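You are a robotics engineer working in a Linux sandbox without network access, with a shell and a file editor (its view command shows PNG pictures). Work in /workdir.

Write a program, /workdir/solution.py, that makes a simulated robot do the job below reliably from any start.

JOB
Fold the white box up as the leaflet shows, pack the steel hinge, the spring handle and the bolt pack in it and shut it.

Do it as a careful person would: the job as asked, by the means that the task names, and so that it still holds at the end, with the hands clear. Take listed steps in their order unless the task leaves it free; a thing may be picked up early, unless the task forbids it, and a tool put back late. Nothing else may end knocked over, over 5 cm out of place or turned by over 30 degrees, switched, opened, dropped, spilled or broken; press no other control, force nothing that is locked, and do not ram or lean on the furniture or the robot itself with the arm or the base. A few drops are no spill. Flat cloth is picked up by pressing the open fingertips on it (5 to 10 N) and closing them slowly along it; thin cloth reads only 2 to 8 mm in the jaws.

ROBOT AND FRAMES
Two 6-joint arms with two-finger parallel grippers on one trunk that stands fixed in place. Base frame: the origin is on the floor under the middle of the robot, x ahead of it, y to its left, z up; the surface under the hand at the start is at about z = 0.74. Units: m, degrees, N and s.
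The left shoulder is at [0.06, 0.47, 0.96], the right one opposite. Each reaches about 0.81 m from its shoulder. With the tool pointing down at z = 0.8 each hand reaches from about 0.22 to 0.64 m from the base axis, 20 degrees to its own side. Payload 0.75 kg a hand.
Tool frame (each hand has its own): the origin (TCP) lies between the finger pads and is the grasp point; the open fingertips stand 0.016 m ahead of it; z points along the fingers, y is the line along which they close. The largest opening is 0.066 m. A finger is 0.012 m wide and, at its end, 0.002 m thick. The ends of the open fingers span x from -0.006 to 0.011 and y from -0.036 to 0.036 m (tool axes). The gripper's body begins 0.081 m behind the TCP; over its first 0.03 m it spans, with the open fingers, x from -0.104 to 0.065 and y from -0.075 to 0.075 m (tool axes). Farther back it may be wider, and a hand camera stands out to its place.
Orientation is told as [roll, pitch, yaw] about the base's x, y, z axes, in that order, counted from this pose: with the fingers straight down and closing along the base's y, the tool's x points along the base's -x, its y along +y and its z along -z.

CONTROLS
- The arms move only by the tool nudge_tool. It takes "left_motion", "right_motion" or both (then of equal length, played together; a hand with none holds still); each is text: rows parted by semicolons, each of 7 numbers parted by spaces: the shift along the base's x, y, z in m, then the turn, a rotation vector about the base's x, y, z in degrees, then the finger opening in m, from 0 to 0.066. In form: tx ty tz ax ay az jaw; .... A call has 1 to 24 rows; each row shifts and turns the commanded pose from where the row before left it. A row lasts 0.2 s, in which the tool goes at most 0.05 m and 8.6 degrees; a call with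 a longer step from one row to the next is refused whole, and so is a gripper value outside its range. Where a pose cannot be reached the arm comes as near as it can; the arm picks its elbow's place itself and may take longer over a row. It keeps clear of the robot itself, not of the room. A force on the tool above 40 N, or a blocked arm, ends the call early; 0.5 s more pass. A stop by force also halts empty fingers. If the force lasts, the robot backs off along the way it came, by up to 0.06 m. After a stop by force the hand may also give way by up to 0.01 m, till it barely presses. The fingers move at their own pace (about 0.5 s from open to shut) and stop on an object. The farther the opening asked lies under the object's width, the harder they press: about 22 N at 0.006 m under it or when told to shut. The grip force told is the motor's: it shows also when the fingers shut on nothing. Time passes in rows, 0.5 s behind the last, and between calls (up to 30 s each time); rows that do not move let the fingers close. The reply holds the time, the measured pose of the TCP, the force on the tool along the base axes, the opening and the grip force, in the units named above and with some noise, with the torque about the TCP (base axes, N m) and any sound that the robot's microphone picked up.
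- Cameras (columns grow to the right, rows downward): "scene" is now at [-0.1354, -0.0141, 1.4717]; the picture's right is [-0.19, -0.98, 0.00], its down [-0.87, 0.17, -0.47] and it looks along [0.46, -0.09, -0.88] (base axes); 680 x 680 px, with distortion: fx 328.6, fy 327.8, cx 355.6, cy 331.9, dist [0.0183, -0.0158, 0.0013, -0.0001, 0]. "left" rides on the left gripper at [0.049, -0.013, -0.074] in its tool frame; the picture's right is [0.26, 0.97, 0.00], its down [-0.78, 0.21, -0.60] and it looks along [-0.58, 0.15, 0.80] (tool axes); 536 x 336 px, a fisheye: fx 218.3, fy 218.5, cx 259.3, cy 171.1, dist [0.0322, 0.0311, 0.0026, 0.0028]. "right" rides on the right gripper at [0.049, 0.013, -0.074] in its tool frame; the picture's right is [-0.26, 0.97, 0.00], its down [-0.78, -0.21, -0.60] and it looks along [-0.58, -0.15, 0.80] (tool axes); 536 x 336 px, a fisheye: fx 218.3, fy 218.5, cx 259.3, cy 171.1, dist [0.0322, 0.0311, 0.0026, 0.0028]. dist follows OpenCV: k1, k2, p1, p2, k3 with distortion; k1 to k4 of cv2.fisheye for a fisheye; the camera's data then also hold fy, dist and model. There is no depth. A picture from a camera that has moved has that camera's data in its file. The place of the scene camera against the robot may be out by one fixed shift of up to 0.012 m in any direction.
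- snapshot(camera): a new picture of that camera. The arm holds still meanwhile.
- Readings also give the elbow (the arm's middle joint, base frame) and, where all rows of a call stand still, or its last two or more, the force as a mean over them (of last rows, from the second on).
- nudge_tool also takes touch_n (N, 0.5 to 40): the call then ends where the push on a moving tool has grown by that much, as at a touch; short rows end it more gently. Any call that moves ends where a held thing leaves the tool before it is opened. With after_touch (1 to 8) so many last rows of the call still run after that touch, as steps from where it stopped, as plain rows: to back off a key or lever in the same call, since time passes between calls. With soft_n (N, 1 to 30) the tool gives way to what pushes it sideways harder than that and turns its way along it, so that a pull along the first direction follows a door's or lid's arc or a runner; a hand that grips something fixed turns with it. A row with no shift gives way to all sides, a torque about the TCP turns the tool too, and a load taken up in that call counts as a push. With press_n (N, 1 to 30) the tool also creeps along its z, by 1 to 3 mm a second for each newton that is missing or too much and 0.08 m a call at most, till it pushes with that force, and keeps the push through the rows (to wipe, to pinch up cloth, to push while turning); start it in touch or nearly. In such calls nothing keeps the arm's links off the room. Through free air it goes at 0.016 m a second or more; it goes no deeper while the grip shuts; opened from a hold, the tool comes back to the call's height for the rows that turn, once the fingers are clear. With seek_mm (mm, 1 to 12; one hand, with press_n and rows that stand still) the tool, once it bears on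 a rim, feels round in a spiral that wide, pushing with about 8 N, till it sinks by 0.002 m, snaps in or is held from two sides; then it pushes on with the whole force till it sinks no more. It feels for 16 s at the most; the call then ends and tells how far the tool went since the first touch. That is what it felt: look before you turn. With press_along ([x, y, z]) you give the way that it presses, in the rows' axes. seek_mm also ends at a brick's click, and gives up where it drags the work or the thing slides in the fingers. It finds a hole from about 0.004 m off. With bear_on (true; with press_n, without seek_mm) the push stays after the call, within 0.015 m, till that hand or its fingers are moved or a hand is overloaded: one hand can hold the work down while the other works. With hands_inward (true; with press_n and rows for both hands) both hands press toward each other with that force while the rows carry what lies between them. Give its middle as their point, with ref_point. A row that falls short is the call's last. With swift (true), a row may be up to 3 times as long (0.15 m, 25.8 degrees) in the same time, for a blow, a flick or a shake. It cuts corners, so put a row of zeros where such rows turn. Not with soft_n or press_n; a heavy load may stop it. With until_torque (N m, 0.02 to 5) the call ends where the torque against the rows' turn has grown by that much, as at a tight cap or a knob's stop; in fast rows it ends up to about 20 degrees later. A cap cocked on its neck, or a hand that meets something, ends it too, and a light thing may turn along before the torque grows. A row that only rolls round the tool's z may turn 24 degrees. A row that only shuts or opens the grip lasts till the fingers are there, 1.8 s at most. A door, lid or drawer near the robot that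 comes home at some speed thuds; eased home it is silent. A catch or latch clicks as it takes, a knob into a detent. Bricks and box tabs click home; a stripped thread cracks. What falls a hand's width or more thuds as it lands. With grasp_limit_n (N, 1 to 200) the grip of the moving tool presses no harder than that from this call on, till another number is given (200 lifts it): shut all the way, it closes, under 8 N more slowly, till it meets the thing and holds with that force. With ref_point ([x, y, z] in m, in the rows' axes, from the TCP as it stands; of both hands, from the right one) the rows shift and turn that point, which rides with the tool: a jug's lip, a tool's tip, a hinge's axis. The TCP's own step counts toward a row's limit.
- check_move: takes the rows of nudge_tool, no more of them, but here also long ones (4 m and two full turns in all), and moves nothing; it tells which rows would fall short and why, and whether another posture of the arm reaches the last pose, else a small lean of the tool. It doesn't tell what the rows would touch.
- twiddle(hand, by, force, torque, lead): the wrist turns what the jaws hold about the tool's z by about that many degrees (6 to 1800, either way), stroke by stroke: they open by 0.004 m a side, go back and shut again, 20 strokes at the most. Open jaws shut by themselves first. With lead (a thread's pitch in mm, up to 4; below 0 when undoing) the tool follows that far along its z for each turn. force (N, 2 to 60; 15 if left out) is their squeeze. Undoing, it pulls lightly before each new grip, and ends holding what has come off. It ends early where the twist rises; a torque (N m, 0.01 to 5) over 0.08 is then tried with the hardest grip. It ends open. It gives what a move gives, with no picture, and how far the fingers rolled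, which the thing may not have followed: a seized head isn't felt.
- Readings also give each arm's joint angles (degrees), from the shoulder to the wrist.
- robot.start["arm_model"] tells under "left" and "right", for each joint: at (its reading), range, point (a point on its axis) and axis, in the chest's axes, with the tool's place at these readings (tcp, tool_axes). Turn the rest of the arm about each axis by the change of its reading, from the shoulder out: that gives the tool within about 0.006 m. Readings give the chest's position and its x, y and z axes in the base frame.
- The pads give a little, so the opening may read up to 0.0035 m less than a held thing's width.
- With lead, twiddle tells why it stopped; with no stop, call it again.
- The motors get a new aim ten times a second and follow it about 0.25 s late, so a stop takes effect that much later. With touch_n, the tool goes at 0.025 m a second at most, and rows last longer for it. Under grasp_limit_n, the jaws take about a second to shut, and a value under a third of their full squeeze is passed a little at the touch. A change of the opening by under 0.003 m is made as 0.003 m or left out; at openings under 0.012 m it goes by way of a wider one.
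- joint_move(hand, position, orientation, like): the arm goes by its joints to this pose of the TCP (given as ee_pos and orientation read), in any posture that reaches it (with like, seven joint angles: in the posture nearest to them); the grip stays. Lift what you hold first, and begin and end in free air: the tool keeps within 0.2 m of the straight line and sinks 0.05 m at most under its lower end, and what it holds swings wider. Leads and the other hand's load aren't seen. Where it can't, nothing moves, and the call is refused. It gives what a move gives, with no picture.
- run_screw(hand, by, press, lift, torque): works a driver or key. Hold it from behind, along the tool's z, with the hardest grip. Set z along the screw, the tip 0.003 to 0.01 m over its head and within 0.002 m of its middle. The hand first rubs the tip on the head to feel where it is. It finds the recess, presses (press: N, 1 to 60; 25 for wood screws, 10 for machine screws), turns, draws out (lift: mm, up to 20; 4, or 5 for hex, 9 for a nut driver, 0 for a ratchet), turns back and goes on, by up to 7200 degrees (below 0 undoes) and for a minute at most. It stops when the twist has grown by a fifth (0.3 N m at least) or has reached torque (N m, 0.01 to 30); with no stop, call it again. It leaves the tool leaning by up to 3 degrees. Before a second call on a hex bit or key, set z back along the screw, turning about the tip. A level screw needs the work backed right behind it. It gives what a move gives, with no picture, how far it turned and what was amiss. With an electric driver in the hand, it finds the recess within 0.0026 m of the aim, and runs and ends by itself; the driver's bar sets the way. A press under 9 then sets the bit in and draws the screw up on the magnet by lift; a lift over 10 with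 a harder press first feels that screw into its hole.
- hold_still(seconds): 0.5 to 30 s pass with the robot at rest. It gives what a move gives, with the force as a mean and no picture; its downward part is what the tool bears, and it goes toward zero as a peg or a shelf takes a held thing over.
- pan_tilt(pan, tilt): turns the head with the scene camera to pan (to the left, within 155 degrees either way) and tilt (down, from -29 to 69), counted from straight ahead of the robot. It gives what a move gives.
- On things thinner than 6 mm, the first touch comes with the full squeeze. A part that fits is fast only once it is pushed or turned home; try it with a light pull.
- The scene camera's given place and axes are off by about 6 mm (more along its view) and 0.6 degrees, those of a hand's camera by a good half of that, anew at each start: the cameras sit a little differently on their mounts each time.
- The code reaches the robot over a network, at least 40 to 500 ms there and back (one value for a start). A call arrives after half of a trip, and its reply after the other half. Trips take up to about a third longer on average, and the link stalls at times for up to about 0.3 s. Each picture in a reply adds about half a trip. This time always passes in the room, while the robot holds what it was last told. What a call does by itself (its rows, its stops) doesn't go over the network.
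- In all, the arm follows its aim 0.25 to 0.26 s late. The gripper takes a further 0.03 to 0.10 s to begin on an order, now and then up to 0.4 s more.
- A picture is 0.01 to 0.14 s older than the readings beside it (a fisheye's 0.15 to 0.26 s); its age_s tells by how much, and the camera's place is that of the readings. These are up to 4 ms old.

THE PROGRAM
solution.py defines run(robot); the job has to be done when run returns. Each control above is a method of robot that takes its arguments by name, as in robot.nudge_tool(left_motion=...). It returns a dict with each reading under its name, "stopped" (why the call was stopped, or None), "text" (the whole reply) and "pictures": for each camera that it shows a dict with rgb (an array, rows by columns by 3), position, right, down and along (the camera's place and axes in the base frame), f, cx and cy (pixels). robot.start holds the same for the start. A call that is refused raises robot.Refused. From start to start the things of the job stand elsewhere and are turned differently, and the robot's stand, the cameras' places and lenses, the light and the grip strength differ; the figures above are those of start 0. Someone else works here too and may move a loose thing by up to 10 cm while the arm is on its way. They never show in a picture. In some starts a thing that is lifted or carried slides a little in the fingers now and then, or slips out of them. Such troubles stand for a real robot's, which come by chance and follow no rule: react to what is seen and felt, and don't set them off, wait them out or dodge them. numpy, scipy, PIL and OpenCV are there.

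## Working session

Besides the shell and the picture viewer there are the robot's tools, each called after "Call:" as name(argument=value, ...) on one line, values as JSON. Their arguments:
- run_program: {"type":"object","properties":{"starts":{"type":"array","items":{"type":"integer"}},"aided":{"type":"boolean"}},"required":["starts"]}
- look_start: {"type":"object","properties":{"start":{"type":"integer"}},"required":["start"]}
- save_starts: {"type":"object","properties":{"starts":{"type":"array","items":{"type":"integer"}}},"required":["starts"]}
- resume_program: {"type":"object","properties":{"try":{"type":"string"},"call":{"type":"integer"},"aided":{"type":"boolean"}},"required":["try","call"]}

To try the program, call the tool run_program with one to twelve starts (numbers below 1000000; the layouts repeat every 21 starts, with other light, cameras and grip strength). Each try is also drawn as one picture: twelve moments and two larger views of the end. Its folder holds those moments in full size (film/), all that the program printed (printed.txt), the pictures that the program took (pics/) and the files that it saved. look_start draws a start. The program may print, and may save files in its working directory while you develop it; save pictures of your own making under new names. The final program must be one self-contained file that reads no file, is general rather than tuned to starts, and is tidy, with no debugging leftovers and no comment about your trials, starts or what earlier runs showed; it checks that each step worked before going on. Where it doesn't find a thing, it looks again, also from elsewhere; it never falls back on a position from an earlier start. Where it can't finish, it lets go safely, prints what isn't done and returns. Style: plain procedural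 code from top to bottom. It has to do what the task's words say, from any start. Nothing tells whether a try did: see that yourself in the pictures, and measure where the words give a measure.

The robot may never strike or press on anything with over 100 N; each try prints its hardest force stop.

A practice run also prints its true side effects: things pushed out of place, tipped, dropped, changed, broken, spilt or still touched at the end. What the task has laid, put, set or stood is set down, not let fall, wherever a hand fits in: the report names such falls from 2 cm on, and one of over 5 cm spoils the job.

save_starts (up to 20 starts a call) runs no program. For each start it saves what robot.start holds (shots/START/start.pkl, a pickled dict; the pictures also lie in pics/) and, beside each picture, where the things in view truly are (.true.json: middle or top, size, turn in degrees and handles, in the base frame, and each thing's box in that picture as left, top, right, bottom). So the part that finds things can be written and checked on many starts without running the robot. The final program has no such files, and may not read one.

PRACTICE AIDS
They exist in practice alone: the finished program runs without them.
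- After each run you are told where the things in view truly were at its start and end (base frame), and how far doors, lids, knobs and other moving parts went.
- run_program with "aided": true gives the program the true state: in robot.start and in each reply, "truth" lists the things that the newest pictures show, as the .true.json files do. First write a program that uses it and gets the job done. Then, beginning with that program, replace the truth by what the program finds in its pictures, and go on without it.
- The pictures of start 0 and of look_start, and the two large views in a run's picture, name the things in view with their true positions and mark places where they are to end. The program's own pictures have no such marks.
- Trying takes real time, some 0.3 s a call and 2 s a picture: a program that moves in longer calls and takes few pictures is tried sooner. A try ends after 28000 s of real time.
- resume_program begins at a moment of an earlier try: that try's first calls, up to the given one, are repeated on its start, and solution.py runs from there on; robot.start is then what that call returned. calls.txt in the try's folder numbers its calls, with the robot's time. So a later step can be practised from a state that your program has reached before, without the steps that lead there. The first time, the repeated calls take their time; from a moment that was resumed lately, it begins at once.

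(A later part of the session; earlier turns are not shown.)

```bash
cd /workdir; cat dev/a_kin.py
```

```text
"""Fold a flat roll-front mailer box with two arms, pack three parts in it and shut it.

Places on the box are in mm, in its own axes: x toward the front wall, y toward the near side, z up.
Places on the table are in m, as (along, across): along its near edge and away from that edge.
A pose is (TCP, tool axes, finger opening).
"""
import re
from itertools import chain, product

import cv2
import numpy as np
from scipy.ndimage import map_coordinates
from scipy.optimize import least_squares
from scipy.spatial import cKDTree
from scipy.spatial.distance import cdist
from scipy.spatial.transform import Rotation

HANDS = ('left', 'right')
SHOULDER = {'left': np.array([0.06, 0.47, 0.96]), 'right': np.array([0.06, -0.47, 0.96])}
UPPER_ARM, FOREARM, WRIST, TIP = 0.306, 0.300, 0.200, 0.016
ELBOW_CRANK, SHOULDER_END = 11.31, 69.7
OPEN = 66
TABLE = 0.74
DECK_FRONT, DECK_TOP = 0.18, 0.833
FINGERS_DOWN = np.diag([-1.0, 1.0, -1.0])
DOWN = [0, 0, -1]
UP = np.array([0, 0, 1.0])

# Degrees by which the soft joints trail their command and rest beyond it.
FRICTION = np.array([0.07, 0.80, 0.45, 0.25, 0.30, 0.15])
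SAG = {'left': np.array([0, 1.15, 0.8, 0, 0.05, 0]), 'right': np.array([0, 0.85, 0.25, 0, 0.1, 0])}

# The robot, its latest reply, and all that has been measured so far.
S = {}


# ---------------------------------------------------------------- geometry and kinematics

def cos(deg):
    return np.cos(np.radians(deg))


def sin(deg):
    return np.sin(np.radians(deg))


def heading_of(v):
    return np.degrees(np.arctan2(v[1], v[0]))


def wrap(deg, period=360):
    return (deg + period / 2) % period - period / 2


def unit(v):
    return v / np.linalg.norm(v, axis=-1, keepdims=True)


def rot(axis, deg):
    x, y, z = axis
    cross = np.array([[0, -z, y], [z, 0, -x], [-y, x, 0]])
    return np.eye(3) + sin(deg) * cross + (1 - cos(deg)) * cross @ cross


def rx(deg):
    c, s = cos(deg), sin(deg)
    return np.array([[1, 0, 0], [0, c, -s], [0, s, c]])


def ry(deg):
    c, s = cos(deg), sin(deg)
    return np.array([[c, 0, s], [0, 1, 0], [-s, 0, c]])


def rz(deg):
    c, s = cos(deg), sin(deg)
    return np.array([[c, -s, 0], [s, c, 0], [0, 0, 1]])


def on_table(along, across, height=0.0):
    """Base coordinates of places on the table, which stands at 45 degrees to the robot."""
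    return np.stack(np.broadcast_arrays((along + across) * cos(45), (along - across) * cos(45), TABLE + height), -1)


def table_place(point):
    return (point[..., 0] + point[..., 1]) * cos(45), (point[..., 0] - point[..., 1]) * cos(45)


def links(hand, q):
    """Elbow, wrist, tool axes, and the axes of the four joints that gravity loads."""
    side = 1 if hand == 'right' else -1
    waist = rz(side * q[0])
    elbow = SHOULDER[hand] + UPPER_ARM * waist @ ry(q[1] + ELBOW_CRANK)[:, 2]
    forearm = waist @ ry(q[1] + q[2] - 90) @ rx(side * q[3])
    flange = forearm @ ry(q[4]) @ rx(side * q[5])
    axes = np.array([waist[:, 1], waist[:, 1], side * forearm[:, 0], forearm[:, 1]])
    return elbow, elbow + FOREARM * forearm[:, 0], flange[:, ::-1] * [-1, 1, 1], axes


def forward(hand, q):
    _, wrist, axes, _ = links(hand, q)
    return wrist + WRIST * axes[:, 2], axes


def inverse(hand, tcp, axes):
    side = 1 if hand == 'right' else -1
    wrist = tcp - WRIST * axes[:, 2] - SHOULDER[hand]
    far = min(np.linalg.norm(wrist), UPPER_ARM + FOREARM - 1e-4)
    at_shoulder = np.degrees(np.arccos((UPPER_ARM ** 2 + far ** 2 - FOREARM ** 2) / (2 * UPPER_ARM * far)))
    at_elbow = np.degrees(np.arccos((UPPER_ARM ** 2 + FOREARM ** 2 - far ** 2) / (2 * UPPER_ARM * FOREARM)))
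    upper = heading_of((wrist[2], np.hypot(*wrist[:2]))) - at_shoulder
    m = (rz(heading_of(wrist)) @ ry(upper + 90 - at_elbow)).T @ (axes[:, ::-1] * [1, 1, -1])
    return np.array([side * heading_of(wrist), upper - ELBOW_CRANK, 180 + ELBOW_CRANK - at_elbow,
                     side * heading_of((-m[2, 0], m[1, 0])), np.degrees(np.arccos(np.clip(m[0, 0], -1, 1))),
                     side * heading_of((m[0, 2], m[0, 1]))])


def gravity(hand, q):
    """The torque (N m) of the arm's own weight on its second to fifth joints."""
    elbow, wrist, axes, joint_axes = links(hand, q)
    shoulder = SHOULDER[hand]
    grip = 8.8 * 0.08 * axes[:, 2]
    fore = grip + (8.8 + 7.8 / 2) * (wrist - elbow)
    upper = fore + (8.8 + 7.8 + 7.8 / 2) * (elbow - shoulder)
    levers = np.array([upper, fore, grip, grip])
    return levers[:, 0] * joint_axes[:, 1] - levers[:, 1] * joint_axes[:, 0]


def joint_error(errors, load):
    """True less read joint angles, from an arm's offsets and its give under that load."""
    return errors[:6] + np.r_[0, errors[6:10] * load, 0]


def reading(hand):
    axes = Rotation.from_euler('xyz', S['reply'][hand + '_orientation'], degrees=True).as_matrix() @ FINGERS_DOWN
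    return np.array(S['reply'][hand + '_ee_pos'], float), axes


def opening(hand):
    return 1000 * S['reply'][hand + '_opening']


def true_joints(hand):
    q = inverse(hand, *reading(hand))
    return q + joint_error(S['errors'][hand], gravity(hand, q))


def actual(hand):
    return forward(hand, true_joints(hand))


def ease(hand, pose):
    """How far (in mm, or their like in degrees) a pose lies inside what the arm does well."""
    q = inverse(hand, *pose[:2])
    far = np.linalg.norm(pose[0] - WRIST * pose[1][:, 2] - SHOULDER[hand])
    return min(1000 * (UPPER_ARM + FOREARM - far), 2 * (SHOULDER_END - 0.7 - q[1]), 120 - abs(q[3]), 2 * (q[4] - 12), 2 * (118 - q[4]),
               168 - abs(q[5]))


def balls(hand, q, jaw):
    """Middles and radii of balls that cover the gripper and the forearm."""
    elbow, wrist, axes, _ = links(hand, q)
    finger = ((1, 12, 4), (5, -5, 8), (9, -25, 12), (14, -45, 16), (18, -65, 20))
    parts = [(0, side * (jaw / 2 + out), z, radius) for side in (-1, 1) for out, z, radius in finger]
    parts += [(0, y, -97, 22) for y in (-55, -28, 0, 28, 55)]
    parts += [(52, 13 if hand == 'right' else -13, -81, 23), (30, 0, -90, 12), (-80, 0, -110, 30),
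              (-50, 0, -130, 20), (0, 0, -130, 30), (0, 0, -165, 30), (0, 0, -200, 35)]
    parts = np.array(parts) / 1000
    middles = wrist + (parts[:, :3] + WRIST * UP) @ axes.T
    return np.r_[middles, np.linspace(wrist, elbow, 11)[1:]], np.r_[parts[:, 3], [0.035] * 10]


# ---------------------------------------------------------------- poses

def tool_axes(toward, lean, closing):
    """Fingers that lean with their tips toward a heading and, before leaning, close along another."""
    return rot((sin(toward), -cos(toward), 0), lean) @ rz(closing - 90) @ FINGERS_DOWN


def tips_at(point, axes, jaw):
    return point - TIP * axes[:, 2], axes, jaw


def box_point(point):
    middle, heading = S['box']
    return middle + np.asarray(point, float) @ rz(heading).T / 1000


def in_box_axes(point):
    middle, heading = S['box']
    return (point - middle) @ rz(heading) * 1000


def at(x, y, z, lean, closing, jaw=0, finger=0):
    """The fingertips' middle, or the tip on one side of the tool's y, at a place on the box."""
    heading = S['box'][1]
    axes = tool_axes(heading + heading_of(lean), np.hypot(*lean), heading + closing)
    return tips_at(box_point((x, y, z)) - finger * jaw / 2000 * axes[:, 1], axes, jaw)


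def pointing(point, along, closing, jaw=0):
    """The fingertips at a place on the box, pointing and closing along two directions in its axes."""
    return tips_at(box_point(point), rz(S['box'][1]) @ np.c_[np.cross(closing, along), closing, along], jaw)


def shifted(pose, by):
    return (pose[0] + rz(S['box'][1]) @ by / 1000,) + pose[1:]


def swung(pose, point, axis, deg):
    """The pose swung about a line of the box."""
    pivot, turn = box_point(point), rot(rz(S['box'][1]) @ axis, deg)
    return pivot + turn @ (pose[0] - pivot), turn @ pose[1], pose[2]


def between(a, b, part):
    turn = Rotation.from_matrix(b[1] @ a[1].T).as_rotvec()
    return a[0] + (b[0] - a[0]) * part, Rotation.from_rotvec(turn * part).as_matrix() @ a[1], b[2]


def steps_between(a, b, step, turn):
    angle = np.degrees(Rotation.from_matrix(b[1] @ a[1].T).magnitude())
    return max(1, int(np.ceil(max(1000 * np.linalg.norm(b[0] - a[0]) / step, angle / turn) - 1e-6)))


# ---------------------------------------------------------------- motion

def command(hand, pose):
    """What to tell the arm so that it truly comes to the pose."""
    q = inverse(hand, *pose[:2])
    q = q - joint_error(S['errors'][hand], gravity(hand, q)) - SAG[hand] + FRICTION * S['way'][hand]
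    q[1] = min(q[1], SHOULDER_END)
    return forward(hand, q) + (pose[2],)


def take_stock(hand):
    """Go on from where the arm is, as it does itself after a stop."""
    S['told'][hand] = reading(hand) + (S['aim'][hand][2],)
    S['aim'][hand] = actual(hand) + (S['aim'][hand][2],)


def settle(hand):
    """In free air, command a pose outright, so that the rows again count from a known one."""
    tcp, axes = actual(hand)
    S['way'][hand] = np.zeros(6)
    S['aim'][hand] = tcp + 0.003 * UP, axes, S['aim'][hand][2]
    told = S['told'][hand] = command(hand, S['aim'][hand])
    angles = Rotation.from_matrix(told[1] @ FINGERS_DOWN).as_euler('xyz', degrees=True)
    S['reply'] = S['robot'].joint_move(hand=hand, position=told[0].tolist(), orientation=angles.tolist(),
                                       like=list(S['reply'][hand + '_joint angles']))


def plan_rows(paths, step, turn):
    """The commands, row by row, that lead the hands along their paths, each with its waypoint's number."""
    rows, before = [], {hand: S['told'][hand] for hand in paths}
    for k in range(max(map(len, paths.values()))):
        legs = {hand: (S['aim'][hand], path[min(k, len(path) - 1)]) for hand, path in paths.items()}
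        count = max(steps_between(a, b, step, turn) for a, b in legs.values())
        for i in range(1, count + 1):
            after = {}
            for hand, (a, b) in legs.items():
                pose = between(a, b, i / count)
                travel = inverse(hand, *pose[:2]) - inverse(hand, *S['aim'][hand][:2])
                S['way'][hand] = np.clip(S['way'][hand] + travel / 0.15, -1, 1)
                S['aim'][hand] = pose
                after[hand] = command(hand, pose)
            parts = max(steps_between(before[hand], after[hand], 49, 8.5) for hand in paths)
            rows += [(k, {hand: between(before[hand], after[hand], j / parts) for hand in paths})
                     for j in range(1, parts + 1)]
            before = after
    return rows


def row_text(hand, pose):
    tcp, axes, _ = S['told'][hand]
    S['told'][hand] = pose
    turn = Rotation.from_matrix(pose[1] @ axes.T).as_rotvec(degrees=True)
    return ' '.join('%.6f' % v for v in (*(pose[0] - tcp), *turn, pose[2] / 1000))


def move(left=None, right=None, step=30, turn=7, rest=0, **options):
    """Lead one hand or both to a pose, or through a list of poses, by step mm and turn degrees a row."""
    paths = {hand: path if isinstance(path, list) else [path] for hand, path in zip(HANDS, (left, right)) if path}
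    rows = plan_rows(paths, step, turn)
    rows += rows[-1:] * rest
    for first in range(0, len(rows), 24):
        batch = rows[first:first + 24]
        motions = {hand + '_motion': '; '.join(row_text(hand, row[hand]) for _, row in batch) for hand in paths}
        reply = S['reply'] = S['robot'].nudge_tool(**motions, **options)
        S['heard'] += re.findall(r'heard: (.*)', reply['text'])
        if not reply['stopped'] and 'out of reach' not in reply['text']:
            continue
        for hand in paths:
            take_stock(hand)
        slip = re.search(r'stopped in row (\d+)[^\n]*left the tool', reply['text'])
        if not slip:
            raise RuntimeError(reply['stopped'] or 'a pose was out of reach')
        done = batch[min(int(slip.group(1)), len(batch)) - 1][0]
        remaining = {hand: path[min(done, len(path) - 1):] for hand, path in paths.items()}
        return move(**remaining, step=step, turn=turn, rest=rest, **options)


def go(**goals):
    """Travel evenly in the joints, and no lower than the line between both ends."""
    paths = {}
    for hand, goal in goals.items():
        start = S['aim'][hand]
        q0, q1 = inverse(hand, *start[:2]), inverse(hand, *goal[:2])
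        paths[hand] = []
        for part in np.linspace(0, 1, int(np.abs(q1 - q0).max() / 15) + 2)[1:-1]:
            tcp, axes = forward(hand, q0 + (q1 - q0) * part)
            tcp[2] = max(tcp[2], start[0][2] + (goal[0][2] - start[0][2]) * part)
            paths[hand].append((tcp, axes, goal[2]))
        paths[hand].append(goal)
    move(**paths, step=40, turn=8)


def move_hand(hand, path, **options):
    move(**{hand: path}, **options)


def set_jaw(hand, jaw):
    move_hand(hand, S['aim'][hand][:2] + (jaw,), rest=3 if jaw == 0 else 2)


def servo(hand, path, most):
    """Follow a path against a load, making up for the arm's give by at most so many mm."""
    extra = np.zeros(3)
    for pose in path:
        move_hand(hand, (pose[0] + extra,) + pose[1:], step=6)
        extra = np.clip(extra + 0.7 * (pose[0] - actual(hand)[0]), -most / 1000, most / 1000)


def wait(seconds):
    S['reply'] = S['robot'].hold_still(seconds=seconds)


def feel_down(hand, path, force=2, **options):
    """Follow a path to just above a surface, then sink till the hand bears on it."""
    move_hand(hand, path, step=12)
    move_hand(hand, path[-1], rest=3, press_n=force, press_along=DOWN, **options)


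def hold_down(hand, pose, force):
    """From above, press the fingertips on the card at the pose and keep up the push."""
    feel_down(hand, [shifted(pose, 20 * UP), pose], force, bear_on=True)


def lift_off(hand, by):
    move_hand(hand, shifted(S['aim'][hand], by), step=15)
    settle(hand)
```

```bash
cd /workdir; cat dev/d_fold.py
```

```text
# ---------------------------------------------------------------- bringing the blank to the table's edge

# Degrees by which the fingertip turns in a slot before it takes the blank along.
TWIST_PLAY = 14


def tow_once(goal):
    """Put a fingertip in the far slot and draw the blank toward the goal."""
    def finger(x, y, z, twist=0):
        lean = np.clip(200 * (np.linalg.norm((S['box'][0] - SHOULDER['right'])[:2]) - 0.43), 12, 30)
        return at(x, y, z, (lean, 0), twist, 30, -1)

    start, path, press = S['box'], [], dict(press_n=3, press_along=DOWN)
    play = np.clip(in_box_axes(goal[0] + rz(goal[1]) @ (0.075, -0.05, 0))[1] + 50, -11, 11)
    twist = -TWIST_PLAY if np.linalg.norm(goal[0] - start[0]) > 0.06 else np.clip(2 * (goal[1] - start[1]), -TWIST_PLAY, TWIST_PLAY)
    approach(right=finger(62, -50, 40))
    move(right=finger(62, -50, 5), step=10)
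    move(right=finger(62, -50, 5), rest=3, **press)
    move(right=finger(86, -50, 5), step=4, **press)
    for part in np.linspace(0, 1, 9)[1:]:
        S['box'] = blend(start, goal, part)
        path.append(finger(86 - 8 * part, -50 + play * min(1, 3 * part), 5, twist * min(1, 2 * part)))
    move(right=path, step=7, turn=3, **press)
    lag = (path[-1][0] - actual('right')[0]) * (1, 1, 0)
    move(right=(path[-1][0] + lag,) + path[-1][1:], step=4, **press)
    move(right=path[-1], step=4, **press)
    lift_off('right', (-10, 0, 45))
    stand_by('right')


def overhang():
    """How far (mm) the spot where the near side is pressed down lies beyond the table's edge."""
    return 1000 * (S['edge'] - table_place(box_point((65, 118, 0)))[1])


def tow():
    """Bring the flat blank to the table's edge, so that its near side overhangs."""
    goal = work_places()[0]
    for _ in range(5):
        look()
        along, _, turn = offset_from(goal)
        if abs(along) < 24 and abs(turn) < 10 and 52 < overhang() < 88:
            return True
        tow_once(goal)
    return False


# ---------------------------------------------------------------- sides and ears

# Card springs back to about two thirds of its deepest bend, if that is kept up for so many seconds.
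CREASE_TIME = 8
ANY_FOLD = np.arange(0, 121, 4)


def bend_of(name):
    """A panel's measured fold; a slight one can't be told from none."""
    return S['folds'][name] * (S['folds'][name] > 25)


def standing(*names):
    """Look whether these panels stand up."""
    look(*({name: ANY_FOLD} for name in names))
    return all(S['folds'][name] > 55 for name in names)


def on_far_side(angle, jaw=0, out=19, rise=0):
    """The hand round the far side when that stands at an angle, so many mm from its crease."""
    upright = at(-35, -86.5, 1.5 + out, (20, 0), 90, jaw)
    return shifted(swung(upright, (0, -86.5, 1.5), (-1, 0, 0), angle - 90), rise * UP)


def pinch_far_side(angle):
    approach(right=on_far_side(angle, 50, 90))
    move(right=on_far_side(angle, 50), step=15)
    set_jaw('right', 0)


def slide_by_far_side(goal):
    start, path = S['box'], []
    for part in np.linspace(0, 1, 6):
        S['box'] = blend(start, goal, part)
        path.append(on_far_side(85, rise=1))
    move(right=path, step=10, turn=4)
    set_jaw('right', 30)
    move(right=on_far_side(85, 30, 90), step=20)
    stand_by('right')


def bring_to(goal):
    """Slide the box to a place by its standing far side."""
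    for _ in range(4):
        if (np.abs(offset_from(goal)) < (12, 8, 4)).all():
            return
        pinch_far_side(85)
        slide_by_far_side(goal)
        look({'far side': ANY_FOLD})
    raise RuntimeError('the box does not come to its place')


def raise_far_side():
    """Tip the blank over the table's edge, so that a finger gets under the far side, and fold that up."""
    def thumb(z):
        return at(65, 118, z, (-15, -10), 90)

    if standing('far side'):
        return True
    if S['folds']['far side'] > 25:
        pinch_far_side(45)
    elif tow():
        under = on_far_side(42, OPEN, 16, 19)
        approach(left=thumb(60), right=shifted(under, (0, -45, 50)))
        move(left=thumb(12), right=shifted(under, (0, -45, 0)), step=15)
        move(left=thumb(3 - 0.105 * overhang()), step=5)
        move(right=under, step=10)
        set_jaw('right', 0)
        move(left=thumb(90), right=on_far_side(45), step=10)
    else:
        return False
    move(right=[on_far_side(angle) for angle in (*range(55, 136, 10), *range(125, 84, -10))], step=10, turn=6)
    slide_by_far_side(work_places()[1])
    stand_by('left')
    return standing('far side')


def crease_side(finger, first):
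    """Push a side over with a fingertip, from a first angle to well past upright, and let it come back."""
    move(left=[finger(angle) for angle in (*range(first, 141, 10), 148)], step=10)
    wait(CREASE_TIME)
    move(left=[finger(angle) for angle in range(140, 69, -10)] + [shifted(finger(70), 45 * UP)], step=12)


def raise_near_side():
    """Hook the near side up where it overhangs, then crease the far one as deeply."""
    def near(angle):
        return at(42, 86.5 + 42 * cos(angle), 1.5 + 42 * sin(angle), (-28, -25 + max(angle, 0) / 10), 90, 40, 1)

    def far(angle):
        return at(42, -86.5 - 44 * cos(angle), 1.5 + 44 * sin(angle), (-26, -40 + angle / 6), 95)

    if standing('near side', 'far side'):
        return True
    bring_to(work_places()[1])
    holding, outside = at(-25, -3, 6, (24, 5), 10), shifted(near(-20), (0, 34, 0))
    approach(left=shifted(outside, 95 * UP), right=shifted(holding, 85 * UP))
    move(left=outside, step=20)
    hold_down('right', holding, 10)
    crease_side(near, -20)
    go(left=shifted(far(60), (0, -22, 50)))
    move(left=shifted(far(60), (0, -22, 5)), step=15)
    crease_side(far, 60)
    lift_off('right', 80 * UP)
    stand_by(*HANDS)
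    return standing('near side', 'far side')


def fold_ear(hand, side, end):
    """Pinch an ear from above and swing it in, well past its place."""
    sx, sy = ENDS[end], SIDES[side]

    def pinch(angle, jaw=0, z=30):
        flat = at(sx * 105.3, sy * 86.5, z, (0, 0), 270 if (side, end) == ('far', 'front') else 90, jaw)
        return swung(swung(flat, (sx * 78.3, sy * 86.5, 0), (0, 0, -sx * sy), angle), (0, sy * 86.5, 1.5), (sy, 0, 0), -3)

    first = bend_of(f'{side} {end} ear')
    go(**{hand: pinch(first, 50, 85)})
    move_hand(hand, pinch(first, 50), step=15)
    set_jaw(hand, 0)
    move_hand(hand, [pinch(angle) for angle in np.linspace(first, 149, 12)], step=10)
    wait(CREASE_TIME)
    move_hand(hand, [pinch(angle) for angle in np.linspace(149, 85, 5)], step=10)
    set_jaw(hand, 25)
    move_hand(hand, pinch(85, 25, 90), step=20)


def fold_ears(end, hand, helper, holding):
    ears = {side: f'{side} {end} ear' for side in SIDES}
    if standing(*ears.values()):
        return True
    bring_to(work_places()[2])
    approach(**{helper: shifted(holding(), 85 * UP)})
    hold_down(helper, holding(), 6)
    for side, ear in ears.items():
        if S['folds'][ear] <= 55:
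            fold_ear(hand, side, end)
    lift_off(helper, 90 * UP)
    stand_by(*HANDS)
    return standing(*ears.values())


def fold_front_ears():
    return fold_ears('front', 'left', 'right', lambda: at(-150, -10, 6, (10, 0), 90))


def fold_back_ears():
    return fold_ears('back', 'right', 'left', lambda: at(115, -40, 6, (-20, 0), 0))


# ---------------------------------------------------------------- the front wall

def on_floor():
    return at(-17, -15, 6, (20, 12), -10)


def astride_front(z, lean, jaw):
    return at(77, 8, z, (lean, -10), 0, jaw)


def front_is_rolled():
    look({'front wall': np.arange(0, 91, 10), 'wall top': np.arange(0, 91, 28), 'inner wall': np.arange(0, 100, 24)})
    return S['folds']['front wall'] >= 80 and S['folds']['wall top'] + S['folds']['inner wall'] > 150


def roll_front():
    """Hook the front wall up at the table's edge and roll the inner wall over the ears."""
    def hook(angle):
        radius = 97 - angle / 20
        lean = -50 + 0.4 * max(angle, 0), 5 - 0.17 * angle
        return at(81.5 + radius * cos(angle), 35 - 0.3 * angle, radius * sin(angle), lean, 0)

    def inner_finger(x, z, jaw, lean):
        return at(x, 8, z, (lean, -10), 0, jaw, -1)

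    if front_is_rolled():
        return True
    bring_to(work_places()[2])
    outside = at(225, 35, -28, (-50, 5), 0)
    approach(left=shifted(outside, 88 * UP), right=shifted(on_floor(), 85 * UP))
    move(left=outside, step=20)
    hold_down('right', on_floor(), 10)
    move(left=[hook(angle) for angle in (-17, -10, 0, 10)], step=8)
    move(left=[hook(angle) for angle in range(20, 81, 10)], step=10)
    over = (95, 92), (80, 92), (66, 89), (54, 83), (48, 75), (54, 68), (56, 61)
    servo('left', [inner_finger(x, z, 60, -18) for x, z in over], 14)
    down = (58, 54, 60, -15), (56, 46, 58, -12), (54, 38, 52, -9), (54, 30, 42, -6), (59, 23, 30, -4)
    servo('left', [inner_finger(*place) for place in down], 8)
    move(left=[astride_front(14, 0, 40), astride_front(8, 0, 40)], step=5, rest=1)
    squeeze_front()
    lift_off('right', 80 * UP)
    stand_by(*HANDS)
    S['folds'].update({'near side': 89, 'far side': 89, 'near front ear': 90, 'far front ear': 90})
    return front_is_rolled()


def squeeze_front():
    """Squeeze both front walls together at their foot, and roll the hand so that it draws the inner one down."""
    for place in (10, -3, 30), (12, -6, 0), (12, -6, 0), (10, 0, 0), (7, 6, 0), (4, 10, 0), (8, 0, 30):
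        move(left=astride_front(*place), step=5, rest=2)
    move(left=astride_front(80, -10, 30), step=15)


def click_tabs():
    """Press on the wall's top and squeeze it again until both tabs have been heard to click home."""
    def clicked():
        return ' '.join(S['heard']).count('click') >= 2

    S['folds'].update({'front wall': 90, 'wall top': 82, 'inner wall': 98})
    if not clicked():
        look()
        approach(left=astride_front(80, -10, 0))
        for y in (-40, 40):
            top = at(75, y, 57, (0, -12), -90)
            move(left=shifted(top, 20 * UP))
            move(left=top, step=8)
            move(left=top, rest=8, press_n=12, press_along=DOWN)
            lift_off('left', 25 * UP)
    if not clicked():
        move(left=[astride_front(80, -10, 40), astride_front(10, 0, 40)], step=15)
        squeeze_front()
    stand_by('left')
    return clicked()


# ---------------------------------------------------------------- lid, wings and flap

LID_SCAN = {'back wall': np.arange(0, 97, 4), 'lid': np.arange(0, 33, 4)}


def on_front_wall(jaw=0, z=12):
    return at(78, -10, z, (0, -12), 0, jaw)


def anchor():
    """Hold the tray by its front wall with the left hand."""
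    if not S['anchored']:
        approach(left=on_front_wall(40, 80))
        move(left=on_front_wall(40), step=15)
        set_jaw('left', 0)
        S['anchored'] = True


def lid_axes(wall, lid):
    """The lid's crease, the way along the lid and its inward normal, with the back wall and the lid at these angles."""
    crease = np.array([-81.5 - 53 * cos(wall), 0, 1.5 + 53 * sin(wall)])
    return crease, np.array([-cos(wall + lid), 0, sin(wall + lid)]), np.array([sin(wall + lid), 0, cos(wall + lid)])


def raise_back_wall():
    """Tip the tray so that a finger gets under the flap, and fold the back wall and the lid up with it."""
    def finger(x, z, lean=45):
        return at(x, -40, z, (lean, 12), 90)

    def arc(angle, radius):
        return finger(-81.5 - radius * cos(angle), radius * sin(angle))

    def tipped(angle):
        return swung(on_front_wall(), (81.5, 0, 0), (0, 1, 0), angle)

    look(LID_SCAN)
    anchor()
    go(right=finger(-375, 90))
    move(right=finger(-360, 20), step=15)
    move(left=[tipped(5), tipped(11)], turn=3)
    move(right=finger(-305, 20), step=15)
    move(left=[tipped(8), tipped(4), tipped(0), on_front_wall(z=10)], right=[arc(angle, 222) for angle in (10, 15, 20, 25)], step=15)
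    move(right=[arc(angle, 222 - angle / 5) for angle in range(35, 96, 10)], step=20)
    move(right=[finger(-40, 198), finger(-12, 188)], step=15)
    wait(CREASE_TIME)
    move(right=[finger(-80, 205), finger(-150, 200), finger(-230, 185), finger(-300, 200, 35)], step=20)
    stand_by('right')
    look(LID_SCAN)
    return S['folds']['back wall'] > 25


def crease_wing(side):
    """Pinch a wing from the lid's free end, lift the lid by it to where the wrist turns well, and bend the wing in."""
    def pinch(lid, angle, jaw=0, back=0):
        _, along, inward = lid_axes(*lifted)
        out = np.array([0, SIDES[side] * cos(angle), 0]) + inward * sin(angle)
        crease, way, _ = lid_axes(*lid)
        return pointing(crease + (112 + back) * way + (0, SIDES[side] * 82.5, 0) + 27 * out, -along, np.cross(along, out), jaw)

    resting, lifted, first = (S['folds']['back wall'], S['folds']['lid']), (50, 14), bend_of(side + ' wing')
    go(right=pinch(resting, first, 60, 105))
    move(right=pinch(resting, first, 60), step=15)
    set_jaw('right', 0)
    move(right=[pinch(lifted, angle) for angle in np.linspace(first, 115, 10)], step=10)
    wait(CREASE_TIME)
    move(right=[pinch(lifted, angle) for angle in np.linspace(115, 60, 5)] + [pinch(resting, 60)], step=10)
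    set_jaw('right', 25)
    move(right=pinch(resting, 60, 25, 105), step=20)


def crease_wings():
    wings = [side + ' wing' for side in SIDES]
    look(LID_SCAN, *({wing: ANY_FOLD} for wing in wings))
    anchor()
    for side in ('far', 'near'):
        if S['folds'][side + ' wing'] < 45:
            crease_wing(side)
    stand_by('right')
    S['folds'].update(dict.fromkeys(wings, 60))
    look(LID_SCAN, *({wing: ANY_FOLD} for wing in wings))
    return all(S['folds'][wing] >= 45 for wing in wings)


def crease_flap():
    """Bend the flap in, and the lid back meanwhile, so that the hand stays clear of the tray."""
    def pinch(lowered, angle, jaw=0, back=0):
        crease, along, inward = lid_axes(S['folds']['back wall'] - 18 * lowered, S['folds']['lid'] - 12 * lowered)
        out = along * cos(angle) + inward * sin(angle)
        way = -out * cos(20) + (0, sin(20), 0)
        return pointing(crease + 153 * along + 18 * out - back * way, way, np.cross((0, 1, 0), out), jaw)

    look(LID_SCAN, {'flap': ANY_FOLD})
    anchor()
    first = bend_of('flap')
    go(right=pinch(0, first, 60, 60))
    move(right=pinch(0, first, 60), step=15)
    set_jaw('right', 0)
    move(right=[pinch(part, first + (100 - first) * part) for part in np.linspace(0, 1, 11)], step=10)
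    wait(CREASE_TIME)
    move(right=[pinch(1 - part, 100 - 45 * part) for part in np.linspace(0, 1, 6)], step=10)
    set_jaw('right', 30)
    move(right=pinch(0, 55, 30, 50), step=20)
    set_jaw('left', 30)
    move(left=on_front_wall(30, 90), step=15)
    S['anchored'] = False
    stand_by(*HANDS)
    S['folds']['flap'] = 54
    look(LID_SCAN, {'flap': ANY_FOLD})
    return S['folds']['flap'] >= 35


# ---------------------------------------------------------------- packing

def free_slots(name, packed):
    """Places in the tray for a part: the handle along the back wall, the others side by side before it."""
    if name == 'spring handle':
        slots = [(-34, y, turn) for y in (0, -10, -19, 15) for turn in (90, 270)]
    else:
        taken = [in_box_axes(S['parts'][other][0])[1] for other in packed if other != 'spring handle']
        aside = 35 if name == 'steel hinge' else 27
        slots = [(21, y, turn) for y in (-aside, aside) if all(y * other < 0 for other in taken) for turn in (0, 180)]
    return [(box_point((x, y, 0)), S['box'][1] + turn) for x, y, turn in slots]


def in_tray(name):
    x, y, _ = in_box_axes(part_corners(name, S['parts'][name])).T
    return -82 < x.min() and x.max() < 68 and np.abs(y).max() < 76


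def pack():
    """Set the parts in the tray one by one, until all are seen to lie there."""
    for _ in range(7):
        view = look(LID_SCAN)
        for name in PARTS:
            find_part(name, view)
        packed = [name for name in PARTS if in_tray(name)]
        if len(packed) == len(PARTS):
            return True
        plans = [(name, *plan_carry(name, dict.fromkeys(HANDS, free_slots(name, packed))))
                 for name in PARTS if name not in packed]
        *plan, least = max(plans, key=lambda plan: min(plan[-1], 1))
        if least < -8:
            raise RuntimeError(f'the {plan[0]} is out of reach')
        carry_part(*plan, 3, 75)
    return False


# ---------------------------------------------------------------- shutting

def behind_lid(wall, lid, out, inside=-1.5, lean=45):
    """The shut fingers so many mm out from the lid's crease and inside of its plane."""
    crease, along, inward = lid_axes(wall, lid)
    x, _, z = crease + out * along + inside * inward
    return at(x, -25, z, (lean, 12), -90)


def on_wing(side, wall, lid, out, away=0):
    """The open jaws astride the lid's side edge: one finger behind the lid, the other so many mm outside the wing."""
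    crease, along, inward = lid_axes(wall, lid)
    sy = SIDES[side]
    outward, slant = np.array([0, sy, 0]), min(68, 186 - wall - lid) if side == 'near' else 126 - wall - lid
    across, deep = outward * cos(22) + inward * sin(22), inward * cos(22) - outward * sin(22)
    depth = (OPEN * sin(22) - 1.5 - away) / cos(22) - 6 * sin(slant)
    point = crease + (105 + 5 * sy) * along + (82.5 + out) * outward + depth * deep - OPEN / 2 * across
    return pointing(point, cos(slant) * deep - sin(slant) * along, across, OPEN)


def on_flap(lid, out, jaw, depth, away=0):
    """One fingertip on the lid so many mm from its crease, the other at that depth outside the flap."""
    crease, along, inward = lid_axes(90, lid)
    tilt = np.degrees(np.arcsin(depth / jaw))
    across, deep = along * cos(tilt) + inward * sin(tilt), inward * cos(tilt) - along * sin(tilt)
    point = crease + (0, 10, 0) + out * along - (1.5 + away) * inward + jaw / 2 * across
    return pointing(point, cos(15) * deep - (0, sin(15), 0), across, jaw)


def lid_slope():
    return 180 - S['folds']['back wall'] - S['folds']['lid']


def tucked_in(*names):
    """Measure the lowered lid, and whether these of its flap and wings hang inside the tray or stick out over it."""
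    view = look({'back wall': (88, 84), 'lid': np.arange(30, 97, 3), 'flap': (94, 66, 54, 40)})
    resting = min(72, 18 + 5 * lid_slope())
    for name in names:
        outside = resting - np.array((0, 9, 18)) if name == 'flap' else (40, 25)
        S['folds'].update(scan_folds(view, {name: (92, *outside)}))
    return all(S['folds'][name] > 90 for name in names)


def tuck_wings():
    """Lift the lid from behind, squeeze both wings in by its corners and lower it till they are between the sides."""
    def both(*places):
        return {'left': [on_wing('near', *place) for place in places], 'right': [on_wing('far', *place) for place in places]}

    look(LID_SCAN)
    approach(left=on_wing('near', 88, 18, 125, 25), right=behind_lid(25, 10, 225, 30, 52))
    move(right=[behind_lid(25, 10, 205, -35, 52), behind_lid(25, 10, 135, -25, 52)], step=20)
    move(right=[behind_lid(wall, 12, 135, -10, 52) for wall in (45, 60, 75)], step=20)
    move(right=[behind_lid(88, 15, 125), behind_lid(92, 22, 115)], step=20)
    wait(CREASE_TIME / 2)
    move(right=behind_lid(75, 14, 115, -25), step=20)
    go(right=on_wing('far', 75, 14, 35, 25))
    move(right=[on_wing('far', 75, 14, 35), on_wing('far', 88, 18, 35)], step=15)
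    move(left=on_wing('near', 88, 18, 35, 25), step=20)
    for place in (88, 18, 35), (88, 18, 5), (88, 18, -22), (91, 26, -22), (91, 34, -22), (91, 42, -22), (91, 52, -20), (91, 62, -10):
        move(**both(place), step=10)
    move(**both((91, 62, 20, 5), (91, 62, 30, 40), (91, 62, 50, 80)), step=12)
    stand_by(*HANDS)
    S['folds'].update({'near wing': 90, 'far wing': 90, 'near back ear': 90, 'far back ear': 90})
    look({'back wall': np.arange(24, 93, 4), 'lid': np.arange(0, 81, 4)})
    return lid_slope() < 45


def tuck_flap():
    """Squeeze the flap in by the lid's front edge and lower it behind the front wall; the other hand backs the box."""
    def backing(x, z=22):
        return at(x, -10, z, (30, 15), -90)

    tucked_in('flap')
    first = np.clip(87 - lid_slope(), 56, 74)
    approach(left=on_flap(first, 130, OPEN, 24, 50), right=backing(-125, 70))
    move(left=on_flap(first, 126, OPEN, 24, 12), right=[backing(-110), backing(-88)], step=12)
    for lid, *place, x in ((60, 124, OPEN, 24, -86), (61, 116, 52, 23, -82), (62, 108, 40, 22, -78), (64, 99, 38, 21, -75),
                      (70, 99, 38, 21, -75), (77, 99, 38, 21, -75), (84, 100, 38, 21, -76), (85, 103, OPEN, 17, -88)):
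        move(left=on_flap(max(lid, first), *place), right=backing(x), step=8, turn=5, rest=1)
    move(left=on_flap(88, 106, OPEN, 8), right=backing(-120, 60), step=12, turn=4)
    move(left=on_flap(88, 120, OPEN, 8, 70), right=backing(-150, 120), step=15)
    stand_by(*HANDS)
    return tucked_in('flap') and lid_slope() < 16


def press_lid():
    def finger(z):
        return at(45, 0, z, (-10, -15), 0)

    approach(left=finger(110))
    move(left=[finger(80), finger(55)], step=8)
    wait(CREASE_TIME)
    move(left=finger(120), step=15)
    stand_by('left')
    return tucked_in('flap', 'near wing', 'far wing') and lid_slope() < 4
```

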